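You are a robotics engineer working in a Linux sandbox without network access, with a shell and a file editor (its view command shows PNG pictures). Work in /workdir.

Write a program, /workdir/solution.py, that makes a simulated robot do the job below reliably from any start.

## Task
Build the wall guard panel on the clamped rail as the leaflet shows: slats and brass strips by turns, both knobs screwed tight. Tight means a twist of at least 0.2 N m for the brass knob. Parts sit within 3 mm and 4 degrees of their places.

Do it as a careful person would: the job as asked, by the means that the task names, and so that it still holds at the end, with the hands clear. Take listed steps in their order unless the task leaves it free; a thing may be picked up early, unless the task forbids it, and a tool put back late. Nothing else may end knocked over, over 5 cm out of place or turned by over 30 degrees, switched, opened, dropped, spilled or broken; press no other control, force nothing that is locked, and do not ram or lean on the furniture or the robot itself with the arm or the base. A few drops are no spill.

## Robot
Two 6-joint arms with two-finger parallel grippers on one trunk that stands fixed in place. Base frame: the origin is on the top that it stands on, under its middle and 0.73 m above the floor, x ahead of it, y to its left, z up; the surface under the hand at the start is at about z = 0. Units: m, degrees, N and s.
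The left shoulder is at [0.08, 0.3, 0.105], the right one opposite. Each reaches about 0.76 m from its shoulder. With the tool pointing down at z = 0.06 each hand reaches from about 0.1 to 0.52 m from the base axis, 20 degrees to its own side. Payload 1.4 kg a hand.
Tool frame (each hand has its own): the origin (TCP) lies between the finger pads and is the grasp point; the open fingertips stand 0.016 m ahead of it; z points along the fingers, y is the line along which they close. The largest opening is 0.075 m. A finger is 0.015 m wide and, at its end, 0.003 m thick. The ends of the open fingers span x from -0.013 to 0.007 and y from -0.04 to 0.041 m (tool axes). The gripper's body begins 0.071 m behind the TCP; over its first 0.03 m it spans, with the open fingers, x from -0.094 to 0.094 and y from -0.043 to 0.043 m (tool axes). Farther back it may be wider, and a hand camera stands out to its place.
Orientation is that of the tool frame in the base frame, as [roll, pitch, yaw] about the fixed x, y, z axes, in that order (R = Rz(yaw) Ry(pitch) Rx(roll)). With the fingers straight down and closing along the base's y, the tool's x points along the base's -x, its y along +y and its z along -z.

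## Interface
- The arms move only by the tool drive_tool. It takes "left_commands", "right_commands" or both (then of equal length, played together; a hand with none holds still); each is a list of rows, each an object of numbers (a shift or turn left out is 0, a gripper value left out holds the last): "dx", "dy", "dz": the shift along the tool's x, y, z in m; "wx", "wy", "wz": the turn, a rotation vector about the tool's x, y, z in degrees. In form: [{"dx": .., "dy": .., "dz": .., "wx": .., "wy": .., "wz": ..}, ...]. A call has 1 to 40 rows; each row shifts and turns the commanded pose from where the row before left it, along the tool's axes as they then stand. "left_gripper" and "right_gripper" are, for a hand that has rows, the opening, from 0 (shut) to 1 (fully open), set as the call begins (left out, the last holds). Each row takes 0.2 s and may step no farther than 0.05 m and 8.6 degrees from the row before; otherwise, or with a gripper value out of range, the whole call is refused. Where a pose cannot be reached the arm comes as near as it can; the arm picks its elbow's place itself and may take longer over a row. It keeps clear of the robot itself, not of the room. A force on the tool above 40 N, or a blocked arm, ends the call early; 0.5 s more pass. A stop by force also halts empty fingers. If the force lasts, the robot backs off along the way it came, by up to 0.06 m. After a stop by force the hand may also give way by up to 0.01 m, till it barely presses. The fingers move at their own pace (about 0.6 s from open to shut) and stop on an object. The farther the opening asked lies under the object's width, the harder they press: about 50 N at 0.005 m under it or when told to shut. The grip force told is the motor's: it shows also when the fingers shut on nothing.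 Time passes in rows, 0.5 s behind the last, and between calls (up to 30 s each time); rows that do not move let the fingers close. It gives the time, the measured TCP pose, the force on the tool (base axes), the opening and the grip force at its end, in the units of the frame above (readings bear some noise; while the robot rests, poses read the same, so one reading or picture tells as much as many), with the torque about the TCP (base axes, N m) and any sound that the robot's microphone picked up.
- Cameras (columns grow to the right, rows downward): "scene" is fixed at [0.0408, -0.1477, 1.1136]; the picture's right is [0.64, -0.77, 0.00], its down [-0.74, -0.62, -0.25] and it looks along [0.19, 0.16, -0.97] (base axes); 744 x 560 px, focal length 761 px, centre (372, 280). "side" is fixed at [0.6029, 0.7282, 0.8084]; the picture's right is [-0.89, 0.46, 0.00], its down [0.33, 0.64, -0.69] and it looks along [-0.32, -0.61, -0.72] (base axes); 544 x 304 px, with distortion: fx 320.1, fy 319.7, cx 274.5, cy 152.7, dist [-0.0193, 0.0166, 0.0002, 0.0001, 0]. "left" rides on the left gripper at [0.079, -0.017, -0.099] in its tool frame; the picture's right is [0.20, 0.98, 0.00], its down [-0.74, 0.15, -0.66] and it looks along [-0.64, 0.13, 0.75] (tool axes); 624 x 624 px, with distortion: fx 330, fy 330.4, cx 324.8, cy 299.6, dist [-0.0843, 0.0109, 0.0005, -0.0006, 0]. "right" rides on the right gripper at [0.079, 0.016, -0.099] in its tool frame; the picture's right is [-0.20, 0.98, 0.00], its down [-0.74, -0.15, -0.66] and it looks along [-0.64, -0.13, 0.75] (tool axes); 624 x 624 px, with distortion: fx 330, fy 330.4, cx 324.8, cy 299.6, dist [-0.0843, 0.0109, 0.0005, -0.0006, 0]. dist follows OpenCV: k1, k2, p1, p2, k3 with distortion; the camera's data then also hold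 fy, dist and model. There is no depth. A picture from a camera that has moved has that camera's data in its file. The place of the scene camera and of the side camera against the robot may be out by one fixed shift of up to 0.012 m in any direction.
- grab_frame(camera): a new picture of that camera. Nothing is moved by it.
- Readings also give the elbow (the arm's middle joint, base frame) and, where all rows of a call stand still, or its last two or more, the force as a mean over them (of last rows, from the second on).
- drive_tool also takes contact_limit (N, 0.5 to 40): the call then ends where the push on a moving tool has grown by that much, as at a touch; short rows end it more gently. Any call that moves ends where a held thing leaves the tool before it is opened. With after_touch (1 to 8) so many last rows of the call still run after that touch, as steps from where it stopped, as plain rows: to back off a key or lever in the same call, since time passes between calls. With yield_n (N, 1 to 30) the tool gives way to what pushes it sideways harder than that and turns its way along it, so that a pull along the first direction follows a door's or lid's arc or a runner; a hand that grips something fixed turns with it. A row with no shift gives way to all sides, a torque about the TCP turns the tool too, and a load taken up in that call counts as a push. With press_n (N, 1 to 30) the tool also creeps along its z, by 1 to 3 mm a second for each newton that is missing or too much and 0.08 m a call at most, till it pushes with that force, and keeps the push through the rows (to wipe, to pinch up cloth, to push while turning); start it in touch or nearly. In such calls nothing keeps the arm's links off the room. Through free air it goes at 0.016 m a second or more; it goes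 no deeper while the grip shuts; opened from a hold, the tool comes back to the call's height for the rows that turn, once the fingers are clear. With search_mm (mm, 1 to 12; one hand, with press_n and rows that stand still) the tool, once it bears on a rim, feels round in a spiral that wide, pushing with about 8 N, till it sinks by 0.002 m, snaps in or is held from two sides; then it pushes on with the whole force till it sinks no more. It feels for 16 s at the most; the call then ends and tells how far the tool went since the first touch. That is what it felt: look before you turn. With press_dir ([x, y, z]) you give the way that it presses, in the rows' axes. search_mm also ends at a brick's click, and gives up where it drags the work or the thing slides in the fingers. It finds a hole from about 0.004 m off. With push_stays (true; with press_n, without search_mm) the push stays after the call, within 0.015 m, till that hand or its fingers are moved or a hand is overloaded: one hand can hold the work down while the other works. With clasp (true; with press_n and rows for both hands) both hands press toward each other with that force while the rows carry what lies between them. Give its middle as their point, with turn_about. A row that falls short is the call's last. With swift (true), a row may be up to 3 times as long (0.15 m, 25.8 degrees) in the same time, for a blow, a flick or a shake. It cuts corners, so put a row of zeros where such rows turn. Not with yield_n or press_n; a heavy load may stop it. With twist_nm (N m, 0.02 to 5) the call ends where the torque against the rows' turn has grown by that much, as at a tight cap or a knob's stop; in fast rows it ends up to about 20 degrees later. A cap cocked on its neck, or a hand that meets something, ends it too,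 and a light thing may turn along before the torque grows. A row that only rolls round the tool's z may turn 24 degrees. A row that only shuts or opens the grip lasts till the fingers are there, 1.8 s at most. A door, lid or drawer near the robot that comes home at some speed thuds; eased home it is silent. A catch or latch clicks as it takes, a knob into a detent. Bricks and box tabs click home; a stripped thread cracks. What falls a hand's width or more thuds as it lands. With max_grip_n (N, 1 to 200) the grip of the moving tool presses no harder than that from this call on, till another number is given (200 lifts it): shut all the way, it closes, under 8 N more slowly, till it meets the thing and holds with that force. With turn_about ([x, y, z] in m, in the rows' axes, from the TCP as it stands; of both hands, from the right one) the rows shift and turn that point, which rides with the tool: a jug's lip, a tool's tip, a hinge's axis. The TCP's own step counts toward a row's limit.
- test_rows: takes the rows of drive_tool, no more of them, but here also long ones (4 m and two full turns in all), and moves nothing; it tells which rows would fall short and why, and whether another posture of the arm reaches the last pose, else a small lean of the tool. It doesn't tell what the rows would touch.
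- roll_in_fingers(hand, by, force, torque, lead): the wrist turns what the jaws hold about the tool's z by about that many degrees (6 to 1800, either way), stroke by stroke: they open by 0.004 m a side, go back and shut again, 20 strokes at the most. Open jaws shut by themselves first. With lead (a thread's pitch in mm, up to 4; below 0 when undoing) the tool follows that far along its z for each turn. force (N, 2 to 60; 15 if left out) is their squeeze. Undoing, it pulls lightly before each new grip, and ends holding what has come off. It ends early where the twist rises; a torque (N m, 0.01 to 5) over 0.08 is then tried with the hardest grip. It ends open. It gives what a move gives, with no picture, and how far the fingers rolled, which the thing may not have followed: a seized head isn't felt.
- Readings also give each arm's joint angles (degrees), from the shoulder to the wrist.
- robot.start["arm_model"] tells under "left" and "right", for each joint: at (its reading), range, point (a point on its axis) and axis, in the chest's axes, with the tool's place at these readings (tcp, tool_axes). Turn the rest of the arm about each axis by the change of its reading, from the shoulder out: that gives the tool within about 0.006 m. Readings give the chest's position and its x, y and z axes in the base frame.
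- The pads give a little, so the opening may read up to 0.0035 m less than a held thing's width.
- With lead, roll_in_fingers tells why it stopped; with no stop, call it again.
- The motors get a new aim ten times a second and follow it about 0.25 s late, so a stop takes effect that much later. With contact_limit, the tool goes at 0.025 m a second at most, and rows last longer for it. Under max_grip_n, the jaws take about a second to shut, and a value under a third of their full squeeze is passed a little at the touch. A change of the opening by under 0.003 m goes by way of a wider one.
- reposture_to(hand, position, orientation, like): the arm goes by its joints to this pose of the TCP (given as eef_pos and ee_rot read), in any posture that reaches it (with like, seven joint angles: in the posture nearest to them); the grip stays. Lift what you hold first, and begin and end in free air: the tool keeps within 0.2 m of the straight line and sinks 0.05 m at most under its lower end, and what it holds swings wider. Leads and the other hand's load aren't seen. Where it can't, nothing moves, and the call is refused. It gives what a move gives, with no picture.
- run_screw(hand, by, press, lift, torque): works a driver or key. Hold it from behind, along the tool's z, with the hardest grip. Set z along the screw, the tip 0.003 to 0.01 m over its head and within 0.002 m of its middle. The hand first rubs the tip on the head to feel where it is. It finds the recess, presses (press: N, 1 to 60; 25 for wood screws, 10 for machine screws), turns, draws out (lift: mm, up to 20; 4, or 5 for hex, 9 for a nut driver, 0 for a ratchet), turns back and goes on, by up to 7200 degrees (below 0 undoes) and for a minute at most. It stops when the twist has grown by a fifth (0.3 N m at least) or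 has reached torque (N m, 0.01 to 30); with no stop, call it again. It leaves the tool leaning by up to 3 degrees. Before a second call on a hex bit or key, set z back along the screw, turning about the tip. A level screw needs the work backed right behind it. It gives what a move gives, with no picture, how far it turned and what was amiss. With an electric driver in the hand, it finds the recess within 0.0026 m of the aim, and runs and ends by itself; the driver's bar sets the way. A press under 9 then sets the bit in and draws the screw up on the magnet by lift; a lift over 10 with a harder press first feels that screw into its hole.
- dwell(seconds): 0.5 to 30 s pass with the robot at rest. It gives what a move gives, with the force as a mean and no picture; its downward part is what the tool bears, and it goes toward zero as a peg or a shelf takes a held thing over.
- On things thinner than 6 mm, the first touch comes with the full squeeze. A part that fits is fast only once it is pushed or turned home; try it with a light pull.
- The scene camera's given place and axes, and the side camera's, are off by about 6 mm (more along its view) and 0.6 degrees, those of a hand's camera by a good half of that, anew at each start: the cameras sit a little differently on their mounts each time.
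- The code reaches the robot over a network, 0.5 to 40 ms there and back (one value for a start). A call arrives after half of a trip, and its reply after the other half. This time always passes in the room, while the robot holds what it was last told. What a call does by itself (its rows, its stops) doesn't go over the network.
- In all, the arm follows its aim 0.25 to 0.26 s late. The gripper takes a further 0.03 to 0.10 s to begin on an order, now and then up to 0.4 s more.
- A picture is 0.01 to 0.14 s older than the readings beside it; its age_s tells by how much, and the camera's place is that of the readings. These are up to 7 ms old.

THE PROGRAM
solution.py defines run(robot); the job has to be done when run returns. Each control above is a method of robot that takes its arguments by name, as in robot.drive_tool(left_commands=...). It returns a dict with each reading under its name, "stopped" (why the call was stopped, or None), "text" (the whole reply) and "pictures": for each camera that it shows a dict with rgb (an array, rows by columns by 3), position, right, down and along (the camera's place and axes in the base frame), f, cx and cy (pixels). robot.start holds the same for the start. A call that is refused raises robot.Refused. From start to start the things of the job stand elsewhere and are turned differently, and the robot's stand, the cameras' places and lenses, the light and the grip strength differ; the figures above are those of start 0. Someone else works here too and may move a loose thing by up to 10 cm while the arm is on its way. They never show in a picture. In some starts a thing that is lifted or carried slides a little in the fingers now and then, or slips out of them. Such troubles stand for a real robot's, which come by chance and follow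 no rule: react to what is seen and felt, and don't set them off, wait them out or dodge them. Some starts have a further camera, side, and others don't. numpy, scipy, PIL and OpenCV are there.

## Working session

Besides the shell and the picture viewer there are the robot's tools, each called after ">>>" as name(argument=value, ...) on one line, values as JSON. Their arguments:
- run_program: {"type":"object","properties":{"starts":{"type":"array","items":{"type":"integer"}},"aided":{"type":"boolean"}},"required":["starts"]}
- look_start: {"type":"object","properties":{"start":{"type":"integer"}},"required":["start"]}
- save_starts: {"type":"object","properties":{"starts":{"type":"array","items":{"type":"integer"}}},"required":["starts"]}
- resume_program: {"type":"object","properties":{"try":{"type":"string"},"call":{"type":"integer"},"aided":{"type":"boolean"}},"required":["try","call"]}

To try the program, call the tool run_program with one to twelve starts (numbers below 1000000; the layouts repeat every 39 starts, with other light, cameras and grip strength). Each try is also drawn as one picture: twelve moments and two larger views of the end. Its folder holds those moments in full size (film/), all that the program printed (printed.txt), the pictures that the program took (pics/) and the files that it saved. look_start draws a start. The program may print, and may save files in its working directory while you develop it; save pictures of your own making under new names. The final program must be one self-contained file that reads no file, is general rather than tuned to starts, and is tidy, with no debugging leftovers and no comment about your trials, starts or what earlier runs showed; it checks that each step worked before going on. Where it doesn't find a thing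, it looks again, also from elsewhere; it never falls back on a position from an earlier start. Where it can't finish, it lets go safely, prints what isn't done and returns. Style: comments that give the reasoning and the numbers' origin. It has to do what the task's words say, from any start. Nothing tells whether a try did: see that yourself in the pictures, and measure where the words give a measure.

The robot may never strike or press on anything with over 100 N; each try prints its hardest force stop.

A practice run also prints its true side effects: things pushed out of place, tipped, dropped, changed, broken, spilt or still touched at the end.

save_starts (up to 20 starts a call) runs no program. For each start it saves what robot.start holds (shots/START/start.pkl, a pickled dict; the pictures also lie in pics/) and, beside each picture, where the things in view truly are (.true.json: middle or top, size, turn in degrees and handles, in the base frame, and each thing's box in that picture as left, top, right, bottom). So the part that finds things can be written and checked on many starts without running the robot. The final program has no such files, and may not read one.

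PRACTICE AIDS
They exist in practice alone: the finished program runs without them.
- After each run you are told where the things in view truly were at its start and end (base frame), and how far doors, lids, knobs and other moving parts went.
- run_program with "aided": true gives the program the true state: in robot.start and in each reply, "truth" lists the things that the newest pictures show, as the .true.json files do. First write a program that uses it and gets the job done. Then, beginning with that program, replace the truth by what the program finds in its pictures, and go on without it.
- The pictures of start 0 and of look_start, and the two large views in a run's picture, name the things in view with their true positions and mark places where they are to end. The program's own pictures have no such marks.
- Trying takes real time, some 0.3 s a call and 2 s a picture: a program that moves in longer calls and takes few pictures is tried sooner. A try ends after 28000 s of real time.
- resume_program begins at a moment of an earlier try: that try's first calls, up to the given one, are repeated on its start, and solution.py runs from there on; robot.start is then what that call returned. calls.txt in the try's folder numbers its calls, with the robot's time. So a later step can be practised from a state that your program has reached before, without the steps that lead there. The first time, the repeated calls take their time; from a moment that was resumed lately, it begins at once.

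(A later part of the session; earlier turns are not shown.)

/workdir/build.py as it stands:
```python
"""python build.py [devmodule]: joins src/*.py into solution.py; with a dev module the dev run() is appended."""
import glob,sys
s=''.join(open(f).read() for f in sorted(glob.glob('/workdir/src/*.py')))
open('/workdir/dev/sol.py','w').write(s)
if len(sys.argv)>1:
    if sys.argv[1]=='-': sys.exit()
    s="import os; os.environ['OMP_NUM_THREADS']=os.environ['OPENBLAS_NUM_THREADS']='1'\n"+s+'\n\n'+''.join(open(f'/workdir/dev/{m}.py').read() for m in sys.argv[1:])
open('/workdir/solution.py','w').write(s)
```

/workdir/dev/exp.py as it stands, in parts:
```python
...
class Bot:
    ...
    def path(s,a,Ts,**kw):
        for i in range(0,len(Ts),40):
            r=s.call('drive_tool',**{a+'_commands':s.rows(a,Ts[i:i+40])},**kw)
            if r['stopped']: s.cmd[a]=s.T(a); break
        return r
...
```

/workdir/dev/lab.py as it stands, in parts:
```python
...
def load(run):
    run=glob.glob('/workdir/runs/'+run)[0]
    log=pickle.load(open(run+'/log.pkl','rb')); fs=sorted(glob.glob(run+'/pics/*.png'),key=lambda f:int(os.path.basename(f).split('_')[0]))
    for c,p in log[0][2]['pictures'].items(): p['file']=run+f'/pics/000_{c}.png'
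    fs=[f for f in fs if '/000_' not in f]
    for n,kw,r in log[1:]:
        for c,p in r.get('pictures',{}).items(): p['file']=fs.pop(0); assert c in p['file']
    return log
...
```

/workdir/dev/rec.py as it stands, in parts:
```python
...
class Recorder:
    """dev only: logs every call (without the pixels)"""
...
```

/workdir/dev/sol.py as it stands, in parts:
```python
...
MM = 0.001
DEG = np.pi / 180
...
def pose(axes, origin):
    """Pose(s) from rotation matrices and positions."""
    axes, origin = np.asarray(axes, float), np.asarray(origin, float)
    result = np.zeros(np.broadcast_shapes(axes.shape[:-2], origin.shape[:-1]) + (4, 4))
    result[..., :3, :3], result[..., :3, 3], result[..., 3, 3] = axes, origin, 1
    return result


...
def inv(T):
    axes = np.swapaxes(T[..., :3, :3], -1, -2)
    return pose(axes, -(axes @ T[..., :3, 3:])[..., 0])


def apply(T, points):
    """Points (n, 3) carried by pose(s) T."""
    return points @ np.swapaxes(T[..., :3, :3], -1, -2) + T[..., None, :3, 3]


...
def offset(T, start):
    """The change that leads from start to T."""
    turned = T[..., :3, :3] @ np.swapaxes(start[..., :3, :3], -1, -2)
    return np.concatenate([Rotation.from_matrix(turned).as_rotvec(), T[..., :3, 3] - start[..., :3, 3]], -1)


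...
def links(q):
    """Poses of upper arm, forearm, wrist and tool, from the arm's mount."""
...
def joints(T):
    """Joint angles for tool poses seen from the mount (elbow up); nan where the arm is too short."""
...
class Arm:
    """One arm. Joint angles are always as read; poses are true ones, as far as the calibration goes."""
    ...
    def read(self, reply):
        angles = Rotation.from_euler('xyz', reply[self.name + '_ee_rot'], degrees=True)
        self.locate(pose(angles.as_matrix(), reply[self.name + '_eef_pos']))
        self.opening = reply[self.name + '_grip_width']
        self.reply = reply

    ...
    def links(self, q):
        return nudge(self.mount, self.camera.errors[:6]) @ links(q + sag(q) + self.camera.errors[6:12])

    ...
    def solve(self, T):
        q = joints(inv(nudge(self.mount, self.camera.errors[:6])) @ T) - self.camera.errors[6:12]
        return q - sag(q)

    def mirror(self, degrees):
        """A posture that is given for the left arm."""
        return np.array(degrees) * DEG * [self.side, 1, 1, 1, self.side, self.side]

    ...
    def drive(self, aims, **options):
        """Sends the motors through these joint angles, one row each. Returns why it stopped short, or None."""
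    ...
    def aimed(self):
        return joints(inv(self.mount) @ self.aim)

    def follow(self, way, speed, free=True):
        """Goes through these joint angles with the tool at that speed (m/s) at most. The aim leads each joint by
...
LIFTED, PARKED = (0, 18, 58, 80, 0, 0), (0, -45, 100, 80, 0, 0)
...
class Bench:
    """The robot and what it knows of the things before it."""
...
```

```bash
cd /workdir && cat > tmp/f4.py <<'E'
import sys; sys.path.insert(0,'/workdir/dev')
from lab import *
o=pickle.load(open('/workdir/runs/009_start19/steps.pkl','rb'))
f=lambda d: np.r_[d[:3]/DEG,d[3:]/MM]
for i in list(range(206,232))+list(range(267,303)):
    a,q,t,n=o[i]; a0,q0,t0,_=o[i-1]; L=lambda q: links(q)[3]
    print(i,'cmd',f(offset(L(a),L(a0))),'mv',f(offset(L(q),L(q0))),'err',f(offset(L(q),L(a))), (a-q)/DEG)
E
python tmp/f4.py
```

```text
206 cmd [0. 0. 0. 0. 0. 0.] mv [0. 0. 0. 0. 0. 0.] err [-0.   -0.   -0.4   0.73 -1.88  0.13] [ 0.27 -0.34  0.31  0.01 -0.07 -0.11]
207 cmd [ 0.06 -0.07 -0.57 -1.39 -1.37  1.69] mv [ 0.07  0.19 -0.2  -1.6  -1.1  -0.3 ] err [ 0.01  0.26 -0.03  0.52 -1.61 -1.86] [ 0.24 -0.34 -0.09  0.23  0.04  0.23]
208 cmd [0. 0. 0. 0. 0. 0.] mv [ 0.   0.   0.1  0.4  1.  -0. ] err [ 0.01  0.26  0.07  0.92 -0.61 -1.86] [ 0.02 -0.34 -0.09  0.2  -0.02  0.12]
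209 cmd [0. 0. 0. 0. 0. 0.] mv [0. 0. 0. 0. 0. 0.] err [ 0.01  0.26  0.07  0.92 -0.61 -1.86] [ 0.02 -0.34 -0.09  0.2  -0.02  0.12]
210 cmd [0. 0. 0. 0. 0. 0.] mv [0. 0. 0. 0. 0. 0.] err [ 0.01  0.26  0.07  0.92 -0.61 -1.86] [ 0.02 -0.34 -0.09  0.2  -0.02  0.12]
211 cmd [-0.99  0.49  0.26  0.09 -1.18  0.99] mv [-0.53  0.31 -0.15 -0.8  -1.    1.3 ] err [ 0.46  0.07 -0.34  0.03 -0.43 -1.55] [ 0.29 -0.22 -0.05 -0.    0.33 -0.25]
212 cmd [0. 0. 0. 0. 0. 0.] mv [ 0.   0.  -0.1 -0.   0.  -0. ] err [ 0.46  0.07 -0.44  0.03 -0.43 -1.55] [ 0.28 -0.24 -0.03 -0.02  0.28 -0.35]
213 cmd [ 0.69 -0.86  0.22  2.4   1.13 -0.96] mv [ 0.36 -0.77  0.35  2.4   0.1  -0.1 ] err [ 0.14  0.16 -0.3   0.03 -1.45 -0.69] [ 0.3  -0.29  0.15 -0.07  0.07 -0.05]
214 cmd [0. 0. 0. 0. 0. 0.] mv [-0.  -0.   0.1  0.1  0.4  0. ] err [ 0.14  0.16 -0.2   0.13 -1.05 -0.69] [ 0.22 -0.27  0.14 -0.07  0.08 -0.02]
215 cmd [ 1.08  1.07  0.17 -2.6   7.18 -4.41] mv [ 1.07  0.88  0.3  -2.5   7.9  -4.8 ] err [ 0.13 -0.02 -0.08  0.23 -0.33 -1.08] [ 0.12 -0.04 -0.2   0.22  0.14 -0.02]
216 cmd [0. 0. 0. 0. 0. 0.] mv [ 0.03  0.09  0.    0.   -0.1  -0.1 ] err [ 0.16  0.07 -0.08  0.23 -0.43 -1.18] [ 0.15 -0.14 -0.11  0.13  0.15 -0.  ]
217 cmd [-0.63 -1.12 -0.01  1.91 -5.51  4.4 ] mv [-0.4  -0.81 -0.25  0.6  -4.6   2.2 ] err [ 0.4   0.38 -0.31 -1.09  0.48 -3.38] [ 0.09 -0.08 -0.53  0.06  0.1  -0.32]
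218 cmd [0. 0. 0. 0. 0. 0.] mv [0. 0. 0. 0. 0. 0.] err [ 0.4   0.38 -0.31 -1.09  0.48 -3.38] [ 0.09 -0.08 -0.53  0.06  0.1  -0.32]
219 cmd [0. 0. 0. 0. 0. 0.] mv [0. 0. 0. 0. 0. 0.] err [ 0.4   0.38 -0.31 -1.09  0.48 -3.38] [ 0.09 -0.08 -0.53  0.06  0.1  -0.32]
220 cmd [0. 0. 0. 0. 0. 0.] mv [0. 0. 0. 0. 0. 0.] err [ 0.4   0.38 -0.31 -1.09  0.48 -3.38] [ 0.09 -0.08 -0.53  0.06  0.1  -0.32]
221 cmd [ 0.19  0.51 -0.43  1.39 -4.12 -4.25] mv [ 0.11  0.28 -0.    0.6  -3.4  -1.8 ] err [ 0.32  0.14  0.11 -1.88  1.2  -0.93] [ 0.08  0.29 -0.35 -0.18  0.31  0.04]
222 cmd [0. 0. 0. 0. 0. 0.] mv [-0.04 -0.09  0.   -0.1   0.    0.1 ] err [ 0.28  0.05  0.11 -1.98  1.2  -0.83] [ 0.08  0.4  -0.45 -0.09  0.31  0.05]
223 cmd [-0.39 -0.82  0.15 -0.77  3.89  5.92] mv [-0.5  -0.35  0.    1.9   2.3   3.1 ] err [ 0.18  0.52 -0.03  0.69 -0.39 -3.66] [ 0.01 -0.48 -0.28  0.21 -0.02 -0.01]
224 cmd [0. 0. 0. 0. 0. 0.] mv [-0.03 -0.09 -0.    0.3  -0.2   0.8 ] err [ 0.14  0.43 -0.03  0.99 -0.59 -2.86] [ 0.03 -0.5  -0.11  0.16 -0.01  0.01]
225 cmd [-0.55  0.28  0.6   2.74  0.64 -3.89] mv [-0.35 -0.19  0.45  2.1   1.5   0.3 ] err [ 0.34 -0.04 -0.19  0.35  0.27  1.33] [ 0.1  -0.23  0.57 -0.46  0.24 -0.25]
226 cmd [0. 0. 0. 0. 0. 0.] mv [-0.  -0.   0.  -0.1 -0.1  0. ] err [ 0.34 -0.04 -0.19  0.25  0.17  1.33] [ 0.13 -0.22  0.56 -0.46  0.26 -0.23]
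227 cmd [ 0.75 -0.01 -0.25 -0.32 -0.08  3.42] mv [ 0.38  0.29  0.05 -1.    1.3   1.4 ] err [-0.03  0.26  0.12 -0.42  1.55 -0.69] [-0.34  0.02 -0.11 -0.17 -0.21 -0.14]
228 cmd [0. 0. 0. 0. 0. 0.] mv [ 0.03  0.09 -0.1  -0.3  -0.6  -0.2 ] err [ 0.01  0.36  0.02 -0.72  0.95 -0.89] [-0.21 -0.05 -0.06 -0.24 -0.2  -0.12]
229 cmd [0. 0. 0. 0. 0. 0.] mv [0. 0. 0. 0. 0. 0.] err [ 0.01  0.36  0.02 -0.72  0.95 -0.89] [-0.21 -0.05 -0.06 -0.24 -0.2  -0.12]
230 cmd [0. 0. 0. 0. 0. 0.] mv [0. 0. 0. 0. 0. 0.] err [ 0.01  0.36  0.02 -0.72  0.95 -0.89] [-0.21 -0.05 -0.06 -0.24 -0.2  -0.12]
231 cmd [-0.29  1.09 -0.41 -7.81 -3.13 -3.25] mv [-0.06  0.34 -0.5  -4.7  -2.9  -1.9 ] err [ 0.23 -0.39 -0.08  2.39  1.17  0.45] [-0.22 -0.18  0.22  0.18  0.16 -0.44]
267 cmd [ 0.07  0.33 -0.04 -0.44  0.55 -1.38] mv [ 0.18  0.25  0.15 -1.6   0.8  -2.2 ] err [ 0.15 -0.11  0.07 -1.34 -0.24 -0.25] [ 0.28  0.33 -0.32  0.09  0.33  0.22]
268 cmd [ 0.07  0.33 -0.04 -0.45  0.55 -1.37] mv [-0.15  0.37  0.05 -0.7   0.9  -0.5 ] err [-0.06 -0.08  0.17 -1.59  0.11  0.63] [ 0.1   0.41 -0.23 -0.04  0.1   0.25]
269 cmd [ 0.07  0.33 -0.04 -0.45  0.55 -1.37] mv [-0.   0.   0.   0.5  0.7 -0.1] err [-0.13 -0.41  0.21 -0.64  0.27  1.89] [ 0.03  0.48 -0.08  0.08  0.13  0.21]
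270 cmd [ 0.06  0.33 -0.04 -0.46  0.55 -1.36] mv [ 0.41  0.39 -0.26  0.8   0.9  -1.8 ] err [ 0.22 -0.36 -0.01  0.62  0.62  1.45] [ 0.03  0.07  0.24 -0.08  0.3  -0.14]
271 cmd [ 0.06  0.33 -0.04 -0.47  0.55 -1.35] mv [-0.13  0.15  0.1  -0.1   0.7  -0.5 ] err [ 0.03 -0.54  0.14  0.99  0.77  2.3 ] [-0.09  0.21  0.24  0.04  0.2  -0.05]
272 cmd [ 0.06  0.33 -0.04 -0.48  0.55 -1.34] mv [ 0.18  0.25 -0.25 -0.2   0.4  -1.7 ] err [ 0.15 -0.62 -0.08  1.27  0.63  1.94] [-0.02  0.16  0.22  0.12  0.26 -0.25]
273 cmd [ 0.06  0.33 -0.04 -0.48  0.55 -1.33] mv [-0.02  0.22 -0.05 -0.1  -0.2  -0.9 ] err [ 0.07 -0.74 -0.09  1.65 -0.12  2.38] [ 0.09  0.14  0.29  0.22  0.28 -0.14]
274 cmd [ 0.06  0.34 -0.04 -0.49  0.55 -1.33] mv [ 0.07  0.72  0.01 -1.5   0.7  -2.  ] err [ 0.08 -0.36 -0.04  0.64  0.04  1.71] [ 0.06  0.07  0.28 -0.05  0.18 -0.07]
275 cmd [ 0.05  0.34 -0.04 -0.5   0.54 -1.32] mv [ 0.1   0.28 -0.   -0.7   0.3  -1.5 ] err [ 0.13 -0.41 -0.    0.43 -0.21  1.52] [0.17 0.14 0.18 0.04 0.3  0.04]
276 cmd [ 0.05  0.34 -0.04 -0.5   0.54 -1.31] mv [-0.07  0.34  0.11 -1.    1.1  -2.  ] err [ 0.01 -0.4   0.14 -0.06  0.35  0.84] [ 0.03  0.37 -0.19  0.23  0.2   0.1 ]
277 cmd [ 0.05  0.34 -0.04 -0.51  0.54 -1.3 ] mv [-0.07  0.34  0.01 -0.8   0.3  -1.6 ] err [-0.11 -0.4   0.19 -0.35  0.1   0.54] [ 0.04  0.47 -0.37  0.36  0.11  0.2 ]
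278 cmd [ 0.05  0.34 -0.04 -0.52  0.54 -1.3 ] mv [ 0.49  0.57 -0.57 -0.8   0.2  -2.3 ] err [ 0.32 -0.16 -0.34 -0.63 -0.24 -0.46] [ 0.28  0.12 -0.16  0.05  0.3  -0.21]
279 cmd [-0.05 -0.34  0.04  0.52 -0.54  1.3 ] mv [-0.2  -0.03  0.01  0.4  -0.5   0.4 ] err [ 0.17  0.14 -0.36 -0.75 -0.2  -1.36] [ 0.12 -0.04 -0.21  0.01  0.   -0.27]
280 cmd [-0.05 -0.34  0.04  0.51 -0.54  1.3 ] mv [-0.02 -0.31  0.24  0.1  -0.7   1.2 ] err [ 0.21  0.16 -0.16 -1.16 -0.35 -1.46] [ 0.23  0.05 -0.3   0.03  0.16  0.  ]
281 cmd [-0.05 -0.34  0.04  0.5  -0.54  1.31] mv [-0.15 -0.16  0.06  0.7   0.7   1.1 ] err [ 0.11  0.34 -0.14 -0.97  0.89 -1.68] [-0.14 -0.03 -0.26 -0.12 -0.13 -0.25]
282 cmd [-0.05 -0.34  0.04  0.5  -0.54  1.32] mv [-0.13 -0.38  0.    1.2  -0.8   1.9 ] err [ 0.03  0.3  -0.18 -0.26  0.64 -1.09] [-0.18 -0.16 -0.04 -0.15 -0.22 -0.3 ]
283 cmd [-0.06 -0.34  0.04  0.49 -0.55  1.33] mv [ 0.14 -0.15  0.09  0.2   0.2   0.1 ] err [ 0.22  0.48 -0.13 -0.55  1.38 -2.32] [-0.23 -0.21 -0.21 -0.19 -0.11 -0.35]
284 cmd [-0.06 -0.33  0.04  0.48 -0.55  1.33] mv [-0.1  -0.28 -0.2   0.8  -1.    2.1 ] err [ 0.18  0.53 -0.37 -0.23  0.93 -1.56] [-0.23 -0.4   0.15 -0.41 -0.27 -0.54]
285 cmd [-0.06 -0.33  0.04  0.48 -0.55  1.34] mv [-0.17 -0.47  0.4   0.3  -0.4   2.5 ] err [ 0.07  0.39 -0.01 -0.41  1.07 -0.4 ] [-0.23 -0.2   0.18 -0.42 -0.16 -0.19]
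286 cmd [-0.06 -0.33  0.04  0.47 -0.55  1.35] mv [-0.23 -0.66  0.    0.1  -1.3   2.6 ] err [-0.09  0.07 -0.05 -0.78  0.32  0.85] [-0.09  0.1   0.11 -0.26 -0.16 -0.07]
287 cmd [-0.06 -0.33  0.04  0.46 -0.55  1.36] mv [ 0.22 -0.18  0.04  0.5   0.3   0.  ] err [ 0.19  0.22 -0.04 -0.74  1.17 -0.51] [-0.13 -0.01 -0.01 -0.29  0.01 -0.21]
288 cmd [-0.07 -0.33  0.04  0.45 -0.55  1.37] mv [-0.28 -0.54 -0.15  1.9  -1.3   1.9 ] err [-0.03  0.02 -0.23  0.71  0.41  0.03] [-0.2  -0.17  0.15 -0.06 -0.24 -0.37]
289 cmd [-0.07 -0.33  0.04  0.45 -0.55  1.37] mv [ 0.08 -0.03  0.05 -0.   -0.2   0.6 ] err [ 0.12  0.32 -0.23  0.26  0.76 -0.75] [-0.21 -0.32  0.21 -0.3  -0.21 -0.39]
290 cmd [-0.07 -0.33  0.04  0.44 -0.55  1.38] mv [-0.28 -0.54 -0.05  0.   -0.8   1.6 ] err [-0.09  0.12 -0.32 -0.18  0.51 -0.53] [-0.23 -0.03 -0.08 -0.05 -0.38 -0.42]
291 cmd [ 0.07  0.33 -0.04 -0.44  0.55 -1.38] mv [ 0.39  0.07  0.1   0.1  -0.   -1.  ] err [ 0.23 -0.14 -0.18  0.36 -0.04 -0.15] [ 0.12 -0.05  0.03  0.04  0.21 -0.18]
292 cmd [ 0.07  0.33 -0.04 -0.45  0.55 -1.37] mv [-0.21  0.18 -0.05 -0.2   0.1  -0.4 ] err [-0.05 -0.3  -0.18  0.61 -0.49  0.83] [ 0.06  0.04  0.08  0.15 -0.01 -0.13]
293 cmd [ 0.07  0.33 -0.04 -0.45  0.55 -1.37] mv [ 0.18  0.25  0.15 -0.2   1.2  -1.  ] err [ 0.07 -0.37  0.    0.86  0.17  1.19] [ 0.02  0.07  0.14  0.1   0.18 -0.07]
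294 cmd [ 0.06  0.33 -0.04 -0.46  0.55 -1.36] mv [ 0.03  0.09  0.   -0.4   0.   -1.1 ] err [ 0.04 -0.61  0.04  0.92 -0.38  1.45] [0.17 0.24 0.   0.34 0.31 0.08]
295 cmd [ 0.06  0.33 -0.04 -0.47  0.55 -1.35] mv [ 0.1   0.28 -0.1  -0.4  -0.6  -1.2 ] err [ 0.08 -0.67 -0.02  0.99 -1.53  1.6 ] [0.43 0.17 0.08 0.39 0.45 0.24]
296 cmd [ 0.06  0.33 -0.04 -0.48  0.55 -1.34] mv [ 0.06  0.72  0.21 -0.7   1.5  -1.9 ] err [ 0.08 -0.28  0.23  0.77 -0.57  1.04] [0.21 0.02 0.17 0.11 0.35 0.31]
297 cmd [ 0.06  0.33 -0.04 -0.48  0.55 -1.33] mv [ 0.03  0.09  0.   -0.2   0.5  -0.5 ] err [ 0.06 -0.52  0.27  1.05 -0.62  1.88] [0.24 0.14 0.21 0.2  0.43 0.35]
298 cmd [ 0.06  0.34 -0.04 -0.49  0.55 -1.33] mv [ 0.22  0.35 -0.35 -1.    0.5  -1.8 ] err [ 0.22 -0.51 -0.05  0.54 -0.66  1.41] [0.33 0.15 0.14 0.15 0.46 0.09]
299 cmd [ 0.05  0.34 -0.04 -0.5   0.54 -1.32] mv [-0.05  0.65  0.06 -1.7   1.4  -2.8 ] err [ 0.11 -0.19  0.05 -0.67  0.19 -0.08] [ 0.12  0.29 -0.28  0.15  0.22  0.08]
300 cmd [ 0.05  0.34 -0.04 -0.5   0.54 -1.31] mv [-0.14  0.15  0.01  0.1   0.4  -0.3 ] err [-0.08 -0.37  0.1  -0.06  0.05  0.94] [ 0.03  0.34 -0.16  0.22  0.1   0.1 ]
301 cmd [ 0.05  0.34 -0.04 -0.51  0.54 -1.3 ] mv [ 0.1   0.28  0.   -1.1   0.5  -0.8 ] err [-0.03 -0.42  0.14 -0.65  0.    1.44] [ 0.13  0.47 -0.16  0.14  0.21  0.2 ]
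302 cmd [ 0.05  0.34 -0.04 -0.52  0.54 -1.3 ] mv [ 0.07  0.19 -0.   -0.7   0.2  -0.8 ] err [-0.01 -0.57  0.17 -0.83 -0.34  1.94] [ 0.26  0.6  -0.17  0.19  0.34  0.32]
```

```bash
cd /workdir
cat > tmp/f5.py <<'E'
import sys; sys.path.insert(0,'/workdir/dev')
from lab import *
def jac(q,p):  # d z / d q of a point in the tool
    z=lambda q: apply(links(q)[3],p[None])[0,2]
    return np.array([(z(q+d)-z(q))/1e-6 for d in 1e-6*np.eye(6)])
for run in ['008_start19','008_start38']:
  log=pickle.load(open(f'/workdir/runs/{run}/log.pkl','rb'))
  class R: start=log[0][2]
  arms={n:Arm(R,n) for n in('left','right')}
  aim={n:a.reading for n,a in arms.items()}
  D={}
  for i,(nm,kw,r) in enumerate(log[1:],1):
    if nm!='drive_tool': continue
    for n,a in arms.items():
        q0=a.q; a.read(r)
        if n+'_commands' in kw:
            Q=[joints(inv(a.mount)@aim[n])]
            for row in kw[n+'_commands']:
                aim[n]=aim[n]@pose(Rotation.from_rotvec([row.get(k,0) for k in('wx','wy','wz')],degrees=True).as_matrix(),[row.get(k,0) for k in('dx','dy','dz')])
                Q.append(joints(inv(a.mount)@aim[n]))
            w=round(a.opening/MM) if r[n+'_grasp_force']>20 else 0
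            if n+'_gripper' not in kw: D.setdefault((n,w),[]).append((i,(Q[-1]-a.q)/DEG,np.sign(a.q-q0)*(np.abs(a.q-q0)>2*DEG),jac(a.q,np.zeros(3)),a.q,r[n+'_wrist_force']))
  for k,d in D.items():
    E,S,J,Q=(np.array([x[j] for x in d]) for j in (1,2,3,4))
    if k[1]==0:
        print(run,k,len(d))
        for j in range(6):
            m=S[:,j]!=0; A=np.c_[S[m,j],np.ones(m.sum()),J[m,j]]; c=np.linalg.lstsq(A,E[m,j],rcond=None)[0]; print('   j',j,m.sum(),'fric,const,perJ',c,'sd',(A@c-E[m,j]).std().round(2))
    else:
        print(run,k,len(d))
        for x in d:
            if k[1]>20 : print('    ',x[0],x[1],x[2],x[3],x[5])
E
python tmp/f5.py
```

```text
008_start19 ('left', 0) 36
   j 0 23 fric,const,perJ [-0.09 -0.19  0.  ] sd 0.58
   j 1 31 fric,const,perJ [ 0.25 -0.02 -0.28] sd 0.29
   j 2 27 fric,const,perJ [ 0.21 -0.33 -0.42] sd 0.39
   j 3 24 fric,const,perJ [ 0.17  0.04 -0.62] sd 0.3
   j 4 22 fric,const,perJ [ 0.08 -0.11  1.27] sd 0.42
   j 5 22 fric,const,perJ [ 0.09 -0.25  1.05] sd 0.46
008_start19 ('right', 0) 35
   j 0 24 fric,const,perJ [0.05 0.15 0.  ] sd 0.62
   j 1 32 fric,const,perJ [ 0.21 -0.04  0.18] sd 0.38
   j 2 32 fric,const,perJ [0.25 0.51 1.36] sd 0.6
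   j 3 27 fric,const,perJ [0.14 0.1  1.18] sd 0.47
   j 4 24 fric,const,perJ [0.25 0.14 1.28] sd 0.43
   j 5 24 fric,const,perJ [ 0.25  0.03 -7.32] sd 0.48
008_start19 ('right', 35) 10
     60 [ 0.08 -0.78 -0.7  -0.47  0.01 -0.19] [ 0. -1. -1.  1.  0. -0.] [ 0.   -0.4  -0.43 -0.2   0.01  0.  ] [0.7, -0.5, -1.6]
     61 [ 0.24 -1.31  0.73 -0.86  0.99  0.31] [ 1.  0. -1.  1.  1.  1.] [ 0.   -0.32 -0.35 -0.14  0.07  0.01] [-0.6, 0.7, -1.3]
     62 [ 0.23 -0.55  0.35 -0.52  0.95  0.36] [ 1.  1. -1.  1.  1.  1.] [ 0.   -0.4  -0.32 -0.09  0.1   0.  ] [0.2, -0.6, -1.6]
     66 [ 0.18 -1.04  0.39 -0.4   0.34  0.39] [-0. -0.  0. -0. -0.  0.] [ 0.   -0.4  -0.32 -0.09  0.1   0.  ] [-0.1, 3.8, 0.9]
     67 [ 0.43 -0.36  0.02 -0.35  0.69  0.11] [ 0. -0. -0.  0. -0.  0.] [ 0.   -0.4  -0.32 -0.09  0.1   0.  ] [0.3, -0.3, -1.5]
     68 [ 0.14 -0.28  0.04 -0.41  0.85 -0.07] [-0.  0.  0. -0.  0. -0.] [ 0.   -0.4  -0.32 -0.09  0.1   0.  ] [0.0, 1.0, -0.8]
     69 [ 0.03 -0.49 -0.03 -0.5   0.18  0.11] [ 0.  0. -0.  0. -0.  0.] [ 0.   -0.4  -0.32 -0.09  0.1   0.  ] [0.8, -3.5, -3.0]
     70 [-0.09 -0.8   0.27 -0.78  0.65 -0.07] [-0. -0.  0. -0. -0. -0.] [ 0.   -0.4  -0.32 -0.09  0.1   0.  ] [0.2, -1.1, -2.8]
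     71 [ 0.12 -1.01  0.66 -1.29  0.85 -0.2 ] [ 0. -0.  1. -1.  0.  0.] [ 0.   -0.4  -0.33 -0.09  0.1   0.  ] [-1.0, 0.7, -0.5]
     75 [-0.07  0.22  0.25 -0.02 -0.53  0.6 ] [ 0. -0.  1. -1.  0. -0.] [ 0.   -0.4  -0.33 -0.09  0.1   0.  ] [-0.9, 1.0, 0.6]
008_start19 ('left', 28) 10
     88 [ 0.06 -0.74 -0.5  -0.54  0.48  0.11] [ 0. -0. -1.  1. -0.  0.] [ 0.   -0.53 -0.39 -0.14  0.06 -0.  ] [0.2, 0.1, -1.1]
     89 [ 0.25  0.53 -2.22 -0.17  0.37  0.48] [-1. -1. -1.  1. -1.  1.] [ 0.   -0.48 -0.41 -0.19  0.03  0.01] [1.7, -1.1, 0.4]
     90 [ 0.09  0.97 -2.44 -0.07  0.36 -0.02] [-0.  1. -1.  1. -1. -1.] [ 0.   -0.52 -0.39 -0.16  0.05 -0.  ] [-0.1, 1.2, -1.7]
     94 [-0.03 -0.11 -1.34 -0.69  0.43  0.25] [-0. -0.  1. -1. -0.  0.] [ 0.   -0.52 -0.4  -0.17  0.04 -0.  ] [-0.2, 0.1, -1.2]
     95 [ 0.   -0.28 -1.12 -0.32  0.64 -0.31] [-0. -0.  0.  0.  0. -0.] [ 0.   -0.52 -0.4  -0.17  0.04 -0.  ] [-0.7, -0.3, -1.1]
     96 [ 0.06 -0.17 -1.26 -0.73  0.39 -0.32] [ 0. -0.  0. -0. -0. -0.] [ 0.   -0.52 -0.4  -0.17  0.04 -0.  ] [0.3, -0.7, -1.5]
     97 [-0.07  0.5  -1.9  -0.22  0.57 -0.12] [-0.  0. -0. -0.  0. -0.] [ 0.   -0.52 -0.4  -0.17  0.04 -0.  ] [-0.8, 0.1, -1.1]
     98 [-0.09  0.1  -0.56 -1.09 -0.08 -0.27] [-0.  0. -0.  0. -0.  0.] [ 0.   -0.52 -0.39 -0.17  0.04 -0.  ] [-0.5, 0.8, -0.9]
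     99 [-0.05  0.02 -0.28 -1.33  0.05 -0.46] [-0. -1.  1. -1. -0. -0.] [ 0.   -0.52 -0.41 -0.17  0.04 -0.  ] [0.6, -0.1, 1.1]
     103 [-0.95  8.17  4.05  6.84 -5.51  7.11] [ 0. -1.  1. -1.  1. -1.] [ 0.   -0.52 -0.44 -0.19  0.01  0.  ] [-6.8, 17.8, 16.4]
008_start19 ('left', 9) 56
008_start19 ('right', 9) 45
008_start38 ('left', 0) 14
   j 0 13 fric,const,perJ [ 0.05 -0.03  0.  ] sd 0.3
   j 1 14 fric,const,perJ [ 0.2   0.04 -0.06] sd 0.22
   j 2 13 fric,const,perJ [0.31 0.46 1.35] sd 0.18
   j 3 9 fric,const,perJ [ 0.11 -0.53 -2.48] sd 0.4
   j 4 13 fric,const,perJ [ 0.41 -0.09 -0.51] sd 0.22
   j 5 13 fric,const,perJ [0.27 0.04 4.93] sd 0.37
008_start38 ('right', 0) 22
   j 0 17 fric,const,perJ [0.16 0.1  0.  ] sd 0.24
   j 1 18 fric,const,perJ [0.18 0.08 0.15] sd 0.21
   j 2 14 fric,const,perJ [0.19 0.35 1.27] sd 0.32
   j 3 11 fric,const,perJ [ 0.18 -0.2  -0.34] sd 0.16
   j 4 16 fric,const,perJ [ 0.29 -0.03  0.25] sd 0.27
   j 5 17 fric,const,perJ [ 0.1  -0.06  1.13] sd 0.29
008_start38 ('right', 36) 1
     63 [ 0.   -0.2  -0.67 -0.53  0.23  0.21] [-0. -1. -1.  1. -0. -0.] [ 0.   -0.28 -0.41 -0.16  0.04  0.  ] [0.3, 0.4, -2.3]
008_start38 ('right', 35) 14
     64 [-0.66  0.23 -1.19 -0.23 -0.64 -0.32] [-1.  1. -1.  1. -1. -1.] [ 0.   -0.31 -0.38 -0.19  0.02  0.  ] [-0.2, -0.7, -2.2]
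     65 [-0.04 -0.21  0.1  -1.2   0.41 -0.07] [-0.  1.  1. -1.  1.  1.] [ 0.   -0.36 -0.41 -0.18  0.03  0.  ] [-1.2, 0.4, -0.2]
     69 [ 0.1  -0.35 -0.48 -0.88  0.07 -0.11] [ 0. -0.  0. -0. -0. -0.] [ 0.   -0.36 -0.41 -0.18  0.03  0.  ] [0.1, -0.5, -2.8]
     70 [-0.28 -0.05 -0.47 -0.69  0.21  0.2 ] [-0.  0.  0.  0.  0.  0.] [ 0.   -0.36 -0.41 -0.17  0.04  0.  ] [-0.3, -0.8, -0.7]
     71 [-0.21 -0.56 -0.65 -1.17 -0.32 -0.18] [ 0. -0. -0. -0. -0. -0.] [ 0.   -0.36 -0.41 -0.18  0.03  0.  ] [-0.2, 0.7, -1.0]
     72 [-0.17  0.01 -0.67 -0.58  0.09 -0.04] [-0. -0. -0.  0. -0.  0.] [ 0.   -0.36 -0.41 -0.18  0.03  0.  ] [0.5, -0.6, -0.8]
     73 [-0.14  0.15 -0.7  -0.74  0.12 -0.13] [ 0.  0.  0. -0.  0. -0.] [ 0.   -0.36 -0.41 -0.18  0.03  0.  ] [-0.7, 0.3, -1.6]
     77 [-0.01  0.01 -0.68 -0.76  0.03  0.08] [ 0.  0. -0.  0. -0.  0.] [ 0.   -0.36 -0.41 -0.18  0.03  0.  ] [-0.6, 0.8, -1.9]
     78 [-0.24 -0.61 -0.35 -1.19 -0.09 -0.39] [-0. -0. -0. -0.  0. -0.] [ 0.   -0.36 -0.41 -0.18  0.03  0.  ] [-0.1, -0.8, -1.2]
     79 [-0.03 -0.34 -0.11 -0.77 -0.02 -0.11] [ 0. -0.  0.  0. -0.  0.] [ 0.   -0.36 -0.41 -0.18  0.03  0.  ] [0.4, 0.2, -0.3]
     80 [ 0.01 -0.14 -0.33 -1.46  0.38 -0.27] [ 0.  0. -0. -0.  0. -0.] [ 0.   -0.36 -0.41 -0.18  0.03  0.  ] [-0.4, 0.5, -1.6]
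     81 [-0.14 -0.95  0.49 -1.44 -0.22 -0.34] [-0. -0.  0.  0. -0.  0.] [ 0.   -0.36 -0.41 -0.18  0.03  0.  ] [0.1, 0.6, -0.6]
     82 [-0.03 -0.49  0.04 -1.32 -0.17 -0.36] [ 0. -1.  1. -1.  0. -0.] [ 0.   -0.36 -0.42 -0.18  0.03  0.  ] [-0.5, 0.1, -0.4]
     86 [-0.16  0.38  0.18 -1.28  0.08  0.03] [ 0.  0.  1. -1.  0.  0.] [ 0.   -0.36 -0.41 -0.18  0.03  0.  ] [-1.6, -0.6, 3.1]
```

```bash
cd /workdir && cat > tmp/f6.py <<'E'
import sys; sys.path.insert(0,'/workdir/dev')
from lab import *
def J(q):
    T=links(q)[3]; return np.array([offset(links(q+d)[3],T)/1e-6 for d in 1e-6*np.eye(6)]).T
for run in ['008_start19','008_start38']:
  log=pickle.load(open(f'/workdir/runs/{run}/log.pkl','rb'))
  class R: start=log[0][2]
  arms={n:Arm(R,n) for n in('left','right')}
  aim={n:a.reading for n,a in arms.items()}; T0={n:inv(a.mount)@a.reading for n,a in arms.items()}
  D={n:[] for n in arms}
  for i,(nm,kw,r) in enumerate(log[1:],1):
    if nm!='drive_tool': continue
    for n,a in arms.items():
        q0=a.q; a.read(r)
        if n+'_commands' in kw:
            Q=[joints(inv(a.mount)@aim[n])]
            for row in kw[n+'_commands']:
                aim[n]=aim[n]@pose(Rotation.from_rotvec([row.get(k,0) for k in('wx','wy','wz')],degrees=True).as_matrix(),[row.get(k,0) for k in('dx','dy','dz')])
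                Q.append(joints(inv(a.mount)@aim[n]))
            w=round(a.opening/MM) if r[n+'_grasp_force']>20 else 0
            if n+'_gripper' not in kw and np.abs(a.q-q0).max()>3*DEG: D[n].append((i,w,Q[-1]-a.q,np.clip((Q[-1]-Q[max(0,len(Q)-4)])/(.5*DEG),-1,1),a.q))
  for n,d in D.items():
    A=[];b=[];W=[]
    for i,w,e,s,q in d:
        j=J(q); T=links(q)[3]; L=np.eye(6); L[3:,:3]=np.cross(np.eye(3),T[:3,3]-T0[n][:3,3]).T
        A.append(np.c_[np.diag(s)*DEG,-np.linalg.solve(j,L)*np.r_[[DEG]*3,[MM]*3],np.eye(6)[:,1:4]*DEG]); b.append(e); W.append(w)
    A,b,W=np.array(A),np.array(b),np.array(W); m=W==0
    c=np.linalg.lstsq(np.r_[A[m].reshape(-1,15),np.eye(15)*DEG*.05],np.r_[b[m].ravel(),np.zeros(15)],rcond=None)[0]; res=(b-A@c)/DEG
    print(run,n,m.sum(),'F',c[:6],'E',c[6:12],'const',c[12:],'sd',res[m].std(0), R.start[n+'_ee_rot'],R.start[n+'_eef_pos'])
    for k in np.nonzero(~m)[0]:
        print('    ',d[k][0],W[k],res[k],'Jz',J(d[k][4])[5]) if run[-2:]=='19' else 0
E
python tmp/f6.py
```

```text
008_start19 left 31 F [0.07 0.27 0.23 0.16 0.22 0.05] E [-0.17 -0.28 -0.07  0.24 -0.17  0.77] const [-0.28  0.05 -0.02] sd [0.34 0.29 0.37 0.34 0.31 0.33] [-179.9, -1.5, -179.9] [0.3969, 0.2971, 0.1096]
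     88 28 [-0.   -0.47 -0.25 -0.76  0.4   0.19] Jz [ 0.   -0.53 -0.39 -0.14  0.06 -0.  ]
     89 28 [ 0.2   0.66 -1.73 -0.46  0.5   0.53] Jz [ 0.   -0.48 -0.41 -0.19  0.03  0.01]
     90 28 [ 0.06  0.56 -1.9  -0.39  0.49  0.14] Jz [ 0.   -0.52 -0.39 -0.16  0.05 -0.  ]
     94 28 [-0.1   0.03 -1.29 -0.68  0.36  0.3 ] Jz [ 0.   -0.52 -0.4  -0.17  0.04 -0.  ]
     99 28 [-0.15  0.2  -0.3  -1.28  0.   -0.32] Jz [ 0.   -0.52 -0.41 -0.17  0.04 -0.  ]
     103 28 [-1.02  7.89  3.89  6.98 -5.52  7.26] Jz [ 0.   -0.52 -0.44 -0.19  0.01  0.  ]
     117 9 [ 0.04  0.08 -0.17  0.15  0.21 -0.15] Jz [ 0.   -0.28 -0.34 -0.1  -0.01 -0.  ]
     118 9 [ 0.55 -0.26  0.3  -0.68  0.4   0.22] Jz [ 0.   -0.34 -0.39 -0.18 -0.    0.01]
     119 9 [-1.03  0.37 -0.42 -0.43 -1.31 -0.76] Jz [ 0.   -0.3  -0.38 -0.21  0.01 -0.03]
     120 9 [ 0.24  0.8  -1.47  0.62 -0.02  0.12] Jz [ 0.   -0.47 -0.33 -0.09  0.04 -0.  ]
     124 9 [ 0.19  1.37 -2.66  1.46  0.11  0.26] Jz [ 0.   -0.46 -0.32 -0.09  0.05 -0.  ]
     153 9 [-0.25 -0.5   0.89 -1.25 -0.18 -0.28] Jz [ 0.   -0.46 -0.32 -0.09  0.05 -0.  ]
     155 9 [-0.1   0.36 -0.64  0.1  -0.28  0.03] Jz [ 0.   -0.46 -0.31 -0.08  0.05 -0.  ]
     159 9 [ 0.05  0.36 -0.18 -0.86 -0.06  0.08] Jz [ 0.   -0.46 -0.32 -0.08  0.05 -0.  ]
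     218 9 [-0.15  0.23  0.02 -0.34 -0.3  -0.43] Jz [ 0.   -0.3  -0.33 -0.09 -0.02 -0.  ]
     219 9 [ 0.15 -0.31  0.74 -0.86  0.05  0.27] Jz [ 0.   -0.31 -0.4  -0.21  0.    0.  ]
     220 9 [-0.11  0.74 -1.43  0.01 -0.03  0.14] Jz [ 0.   -0.51 -0.39 -0.16 -0.01  0.02]
     221 9 [-0.38 -0.76  1.6  -1.19 -0.19 -0.5 ] Jz [ 0.   -0.47 -0.32 -0.09  0.04 -0.  ]
     225 9 [-0.32 -0.91  1.34 -1.12 -0.4  -0.45] Jz [ 0.   -0.46 -0.32 -0.09  0.05 -0.  ]
     254 9 [ 0.06 -0.2   0.29 -0.66 -0.13  0.3 ] Jz [ 0.   -0.46 -0.33 -0.09  0.05 -0.  ]
     256 9 [ 0.09 -0.    0.38 -0.28 -0.51  0.25] Jz [ 0.   -0.46 -0.32 -0.08  0.05 -0.  ]
     260 9 [ 0.06  0.27  0.31 -0.99 -0.07  0.32] Jz [ 0.   -0.46 -0.33 -0.08  0.05 -0.  ]
008_start19 right 34 F [0.01 0.22 0.27 0.19 0.27 0.23] E [ 0.04 -0.02 -0.1   0.43 -0.31  0.11] const [-0.05 -0.01 -0.03] sd [0.58 0.36 0.58 0.49 0.42 0.46] [179.8, -1.7, -180.0] [0.3982, -0.2964, 0.1176]
     60 35 [-0.04 -0.43 -0.52 -0.65  0.01 -0.18] Jz [ 0.   -0.4  -0.43 -0.2   0.01  0.  ]
     61 35 [ 0.08 -1.21  0.95 -1.07  0.68  0.05] Jz [ 0.   -0.32 -0.35 -0.14  0.07  0.01]
     62 35 [ 0.08 -0.68  0.54 -0.74  0.67  0.05] Jz [ 0.   -0.4  -0.32 -0.09  0.1   0.  ]
     71 35 [-0.02 -0.71  0.32 -1.13  0.74 -0.35] Jz [ 0.   -0.4  -0.33 -0.09  0.1   0.  ]
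     75 35 [-0.21  0.08 -0.08  0.12 -0.56  0.48] Jz [ 0.   -0.4  -0.33 -0.09  0.1   0.  ]
     174 9 [ 0.11 -0.43 -0.05 -0.01  0.37  0.3 ] Jz [ 0.   -0.27 -0.29 -0.05  0.01 -0.  ]
     175 9 [ 0.23 -0.48 -0.06 -0.23  0.45  0.12] Jz [ 0.   -0.29 -0.41 -0.22 -0.   -0.  ]
     176 9 [ 0.5  -0.2  -0.07 -0.12  0.3   0.25] Jz [ 0.   -0.32 -0.33 -0.11 -0.03 -0.  ]
     177 9 [ 0.18 -0.07 -0.13 -0.12  0.1   0.32] Jz [ 0.   -0.36 -0.28 -0.05 -0.01 -0.  ]
     194 9 [ 0.03 -0.39 -0.29  0.22  0.17  0.05] Jz [ 0.   -0.36 -0.29 -0.05 -0.01 -0.  ]
     200 9 [ 0.27  0.2   0.26 -0.23  0.24  0.15] Jz [ 0.   -0.36 -0.29 -0.04 -0.01 -0.  ]
     273 9 [-0.08 -0.01 -0.13 -0.24 -0.09  0.11] Jz [ 0.   -0.25 -0.28 -0.04 -0.01 -0.  ]
     274 9 [ 0.15 -1.11  1.17 -0.97  0.1  -0.08] Jz [ 0.   -0.35 -0.36 -0.14  0.   -0.01]
     275 9 [ 0.25 -0.46  1.03 -0.74  0.38  0.38] Jz [ 0.   -0.36 -0.28 -0.05 -0.01 -0.  ]
     308 9 [ 0.42 -0.16 -0.4   0.19  0.58  0.3 ] Jz [ 0.   -0.36 -0.29 -0.05 -0.01 -0.  ]
     314 9 [ 0.11  0.72  0.38 -0.17  0.5  -0.02] Jz [ 0.   -0.37 -0.3  -0.05 -0.01 -0.  ]
008_start38 left 14 F [0.03 0.19 0.3  0.16 0.35 0.33] E [-0.04  0.01  0.12 -0.51  0.28  1.23] const [ 0.12 -0.4   0.12] sd [0.3  0.2  0.22 0.32 0.27 0.34] [-179.7, -1.3, -180.0] [0.3976, 0.2963, 0.1029]
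008_start38 right 18 F [0.16 0.17 0.14 0.25 0.28 0.13] E [-0.02 -0.11 -0.19 -0.12 -1.09  0.7 ] const [-0.06 -0.06 -0.08] sd [0.22 0.21 0.3  0.33 0.26 0.25] [179.7, -0.9, 180.0] [0.398, -0.2967, 0.1221]
```

```bash
cd /workdir && cat > dev/x3.py <<'E'
def run(robot):
    robot=Recorder(robot); job=Bench(robot); rng=np.random.default_rng(1); out=[]
    for arm in job.arms: arm.follow([arm.mirror(LIFTED), arm.mirror(PARKED)], 0.2)
    arm=job.arms[0]
    def rec(tag): out.append((tag,arm.aimed(),arm.q.copy(),arm.reply['time']))
    A,B=np.array((-20,-10,100,60,10,0))*DEG,np.array((-35,5,85,55,20,30))*DEG
    arm.drive(np.linspace(arm.aimed(),A,20)[1:])
    for amp in (0.02,0.1,0.4,1.5):
        for rep in range(4):
            A,B=B,A
            arm.drive(np.linspace(B,A,7)[1:]); rec(f'fast')
            for k in range(6):
                d=np.array([0,1,0,0,0,0])*amp*MM/.4
                arm.drive([A+d,A,A-d,A]); rec(f'amp{amp}')
    for n in (6,12,24,40):
        for rep in range(10):
            A,B=B,A
            arm.drive(np.linspace(B,A,n+1)[1:]); rec(f'rows{n}')
    _pk.dump(out,open('steps.pkl','wb')); print(robot.now)
E
python build.py rec x3
```

```text
(no output)
```

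>>> run_program(starts=[19])

```text
start 19: the program ran to its end; ended at 349 s after 155 calls; force stops 0; side effects: none; picture: runs/010_start19/film.png
truly, at the start (base frame, m): grooved stile middle [0.422, -0.147, 0.076], turned 91.0 degrees; grooved stile middle [0.405, -0.041, 0.076], turned -60.0 degrees; teak slat middle [0.297, 0.36, 0.009], turned 8.0 degrees; brass strip middle [0.256, -0.157, 0.006], turned 89.0 degrees; teak slat middle [0.305, 0.252, 0.015], turned 0.0 degrees; brass strip middle [0.305, -0.308, 0.012], turned 0.0 degrees; teak slat middle [0.305, 0.215, 0.015], turned 0.0 degrees; brass strip middle [0.305, -0.345, 0.012], turned 0.0 degrees; teak slat middle [0.305, 0.178, 0.015], turned 0.0 degrees; brass strip middle [0.305, -0.382, 0.012], turned 0.0 degrees; teak slat middle [0.311, 0.109, 0.009], turned -1.0 degrees; brass strip middle [0.367, -0.44, 0.006], turned -4.0 degrees; top rail middle [0.084, -0.049, 0.009], turned -89.0 degrees; brass knob middle [0.186, 0.02, 0.014], turned 127.0 degrees; brass knob middle [0.186, -0.068, 0.014], turned -16.0 degrees; plate nut middle [0.325, 0.415, 0.01], turned 90.0 degrees
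truly, at the end (base frame, m): grooved stile middle [0.422, -0.147, 0.076], turned 91.0 degrees; grooved stile middle [0.405, -0.041, 0.076], turned -60.0 degrees; teak slat middle [0.297, 0.36, 0.009], turned 8.0 degrees; brass strip middle [0.256, -0.157, 0.006], turned 89.0 degrees; teak slat middle [0.305, 0.252, 0.015], turned 0.0 degrees; brass strip middle [0.305, -0.308, 0.012], turned 0.0 degrees; teak slat middle [0.305, 0.215, 0.015], turned 0.0 degrees; brass strip middle [0.305, -0.345, 0.012], turned 0.0 degrees; teak slat middle [0.305, 0.178, 0.015], turned 0.0 degrees; brass strip middle [0.305, -0.382, 0.012], turned 0.0 degrees; teak slat middle [0.311, 0.109, 0.009], turned -1.0 degrees; brass strip middle [0.367, -0.44, 0.006], turned -4.0 degrees; top rail middle [0.084, -0.049, 0.009], turned -89.0 degrees; brass knob middle [0.186, 0.02, 0.014], turned 127.0 degrees; brass knob middle [0.186, -0.068, 0.014], turned -16.0 degrees; plate nut middle [0.325, 0.415, 0.01], turned 90.0 degrees
348.8
```

```bash
cd /workdir && cat > tmp/f7.py <<'E'
import sys; sys.path.insert(0,'/workdir/dev')
from lab import *
np.set_printoptions(precision=1)
o=pickle.load(open('/workdir/runs/010_start19/steps.pkl','rb'))
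L=lambda q: links(q)[3]; line=''
for i,(tag,a,q,t) in enumerate(o[:112]):
    e=offset(L(q),L(a))[3:]/MM
    if tag=='fast': print(line); line=o[i+1][0]+f' {o[i+1][3]-t:.1f}s '
    line+=f' {e}'
print(line)
for n in (6,12,24,40):
    E=np.array([np.r_[offset(L(q),L(a))[3:]/MM,(a-q)/DEG*10] for tag,a,q,t in o if tag==f'rows{n}'])
    print(n,'mean',E[::2].mean(0),E[1::2].mean(0),'sd',np.sqrt((E[::2].var(0,ddof=1)+E[1::2].var(0,ddof=1))/2))
E
python tmp/f7.py
```

```text
amp0.02 1.3s  [ 0.7  4.  -1.3] [ 0.3  2.9 -0.4] [ 0.3  2.8 -0.4] [ 0.3  2.8 -0.4] [ 0.3  2.8 -0.4] [ 0.3  2.8 -0.4] [ 0.4  2.8 -0.3]
amp0.02 1.3s  [-0.8 -1.3  1.9] [-0.9 -1.4  1.5] [-1.  -1.3  1.5] [-1.  -1.3  1.4] [-1.  -1.3  1.4] [-1.1 -1.4  1.3] [-1.1 -1.3  1.3]
amp0.02 1.3s  [-2.6  1.1 -1.8] [-2.2  1.6 -1.6] [-2.2  1.6 -1.6] [-2.2  1.5 -1.5] [-2.1  1.5 -1.5] [-2.1  1.5 -1.4] [-2.1  1.5 -1.4]
amp0.02 1.3s  [-0.8 -4.2 -0.5] [-0.7 -4.3 -0.7] [-0.7 -4.2 -0.7] [-0.7 -4.2 -0.7] [-0.8 -4.2 -0.7] [-0.8 -4.1 -0.8] [-0.8 -4.1 -0.8]
amp0.1 1.3s  [-0.9  1.4 -2.9] [-0.4  0.2 -0.1] [-0.3  0.2 -0.2] [-0.1  0.4 -0.4] [-0.9 -0.1 -1.1] [-0.7  0.1 -1.1] [-0.7 -0.  -1. ]
amp0.1 1.3s  [ 2.1 -2.8 -1.3] [ 0.7 -1.4 -1.9] [ 0.1 -2.3 -1.6] [ 0.3 -1.  -1.3] [ 0.2 -1.3 -0.6] [ 0.1 -1.5 -0.6] [ 0.1 -1.5 -0.6]
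amp0.1 1.3s  [-0.4  1.3  0.1] [-0.2  1.1  0.5] [-0.2  0.9  0.3] [-1.1 -0.3  0.4] [-0.4  0.4  0.5] [-0.4  0.3  0.5] [-1.1 -0.   0.4]
amp0.1 1.3s  [ 0.8 -0.7  0.9] [ 0.2 -0.6 -0.2] [-0.8 -0.7 -0.4] [-0.9 -1.1 -0.4] [-0.9 -0.8 -0.4] [-0.8 -0.7 -0.4] [-0.8 -0.6 -0.3]
amp0.4 1.4s  [-1.7  0.6 -2.1] [-1.7  0.5 -1.9] [-1.4 -0.  -1.7] [-0.9  0.3 -1.3] [-0.5 -0.1  0.1] [-0.5  0.1  0.2] [-0.5  0.2  0.2]
amp0.4 1.3s  [ 0.  -3.5  0.3] [-0.9 -2.8  0. ] [-0.5 -2.1  0.1] [-0.3 -1.8  0. ] [ 0.1 -1.1  0. ] [-0.2 -1.5  0. ] [-0.4 -1.4 -0.1]
amp0.4 1.3s  [-2.6  2.2 -0.9] [-1.2 -0.3  1.1] [-0.8  0.1  1.2] [-0.3  0.2  0.9] [-0.9 -0.  -0.1] [-0.5  0.3  0.1] [-0.8 -0.  -0.2]
amp0.4 1.3s  [ 2.4 -3.3  1.7] [ 0.5 -2.2  0.9] [ 0.6 -1.9  0.9] [ 0.3 -1.9  0.6] [ 0.3 -1.6  0. ] [ 0.4 -1.5  0. ] [-0.1 -1.6  0. ]
amp1.5 1.3s  [-2.1  0.2 -0.9] [-0.4  0.3 -0.5] [-0.4  0.2 -1. ] [-0.7 -0.1 -0.7] [-1.1 -1.3  0.1] [-0.8 -0.9  0.2] [-0.6 -0.   1.1]
amp1.5 1.3s  [ 2.6 -4.6 -0.3] [ 0.3 -2.1 -0.3] [ 0.3 -1.8 -0.6] [-0.2 -1.7 -0.7] [-0.6 -1.8 -0.4] [-0.8 -1.8 -0.4] [-1.1 -0.9 -0.1]
amp1.5 1.3s  [-4.3 47.   0.9] [-4.2 47.2  0.9] [-4.1 47.2  0.9] [-4.1 47.2  1.2] [-4.  47.3  1.2] [-4.  47.2  1.3] [-4.  47.2  1.3]
amp1.5 1.3s  [1.  0.5 0.6] [-0.3 -0.1  0. ] [-0.5 -1.  -0.1] [-0.4 -0.6  0. ] [-0.6 -1.   0.1] [-0.7 -1.   0.4] [-0.6 -1.5  0.4]
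6 mean [-0.6  1.3 -0.5  1.9 -0.1  1.2 -4.6  7.2  0.7] [ 3.1 -5.   4.1  1.5 -0.2  4.1  9.7 -9.   4.2] sd [1.9 2.  2.6 1.6 3.5 3.7 6.3 4.9 6.4]
12 mean [ -2.3  12.1  -0.5  -4.6   7.7  -1.8 -20.   18.6  -5.2] [ 0.7 -2.4  1.   3.2 -1.2  2.3  1.9 -1.3 -0.8] sd [ 1.5 13.8  1.5  8.2  8.6  5.1 21.5 17.5  7.3]
24 mean [-0.8  2.9  0.8 -1.4  3.4 -0.7 -4.4  3.7  1. ] [ 0.2 -1.8  0.7  2.4 -1.8  2.7 -0.3 -1.8 -2.1] sd [1.  0.9 1.  1.8 1.9 3.7 2.5 2.3 1.8]
40 mean [-0.4  2.   1.4 -1.5  2.4  1.  -3.7  2.   2.3] [ 0.8 -1.5  1.8  2.  -3.6  7.  -3.1 -0.9 -1.6] sd [0.7 0.5 0.7 1.6 1.7 3.1 2.8 1.6 1.9]
```

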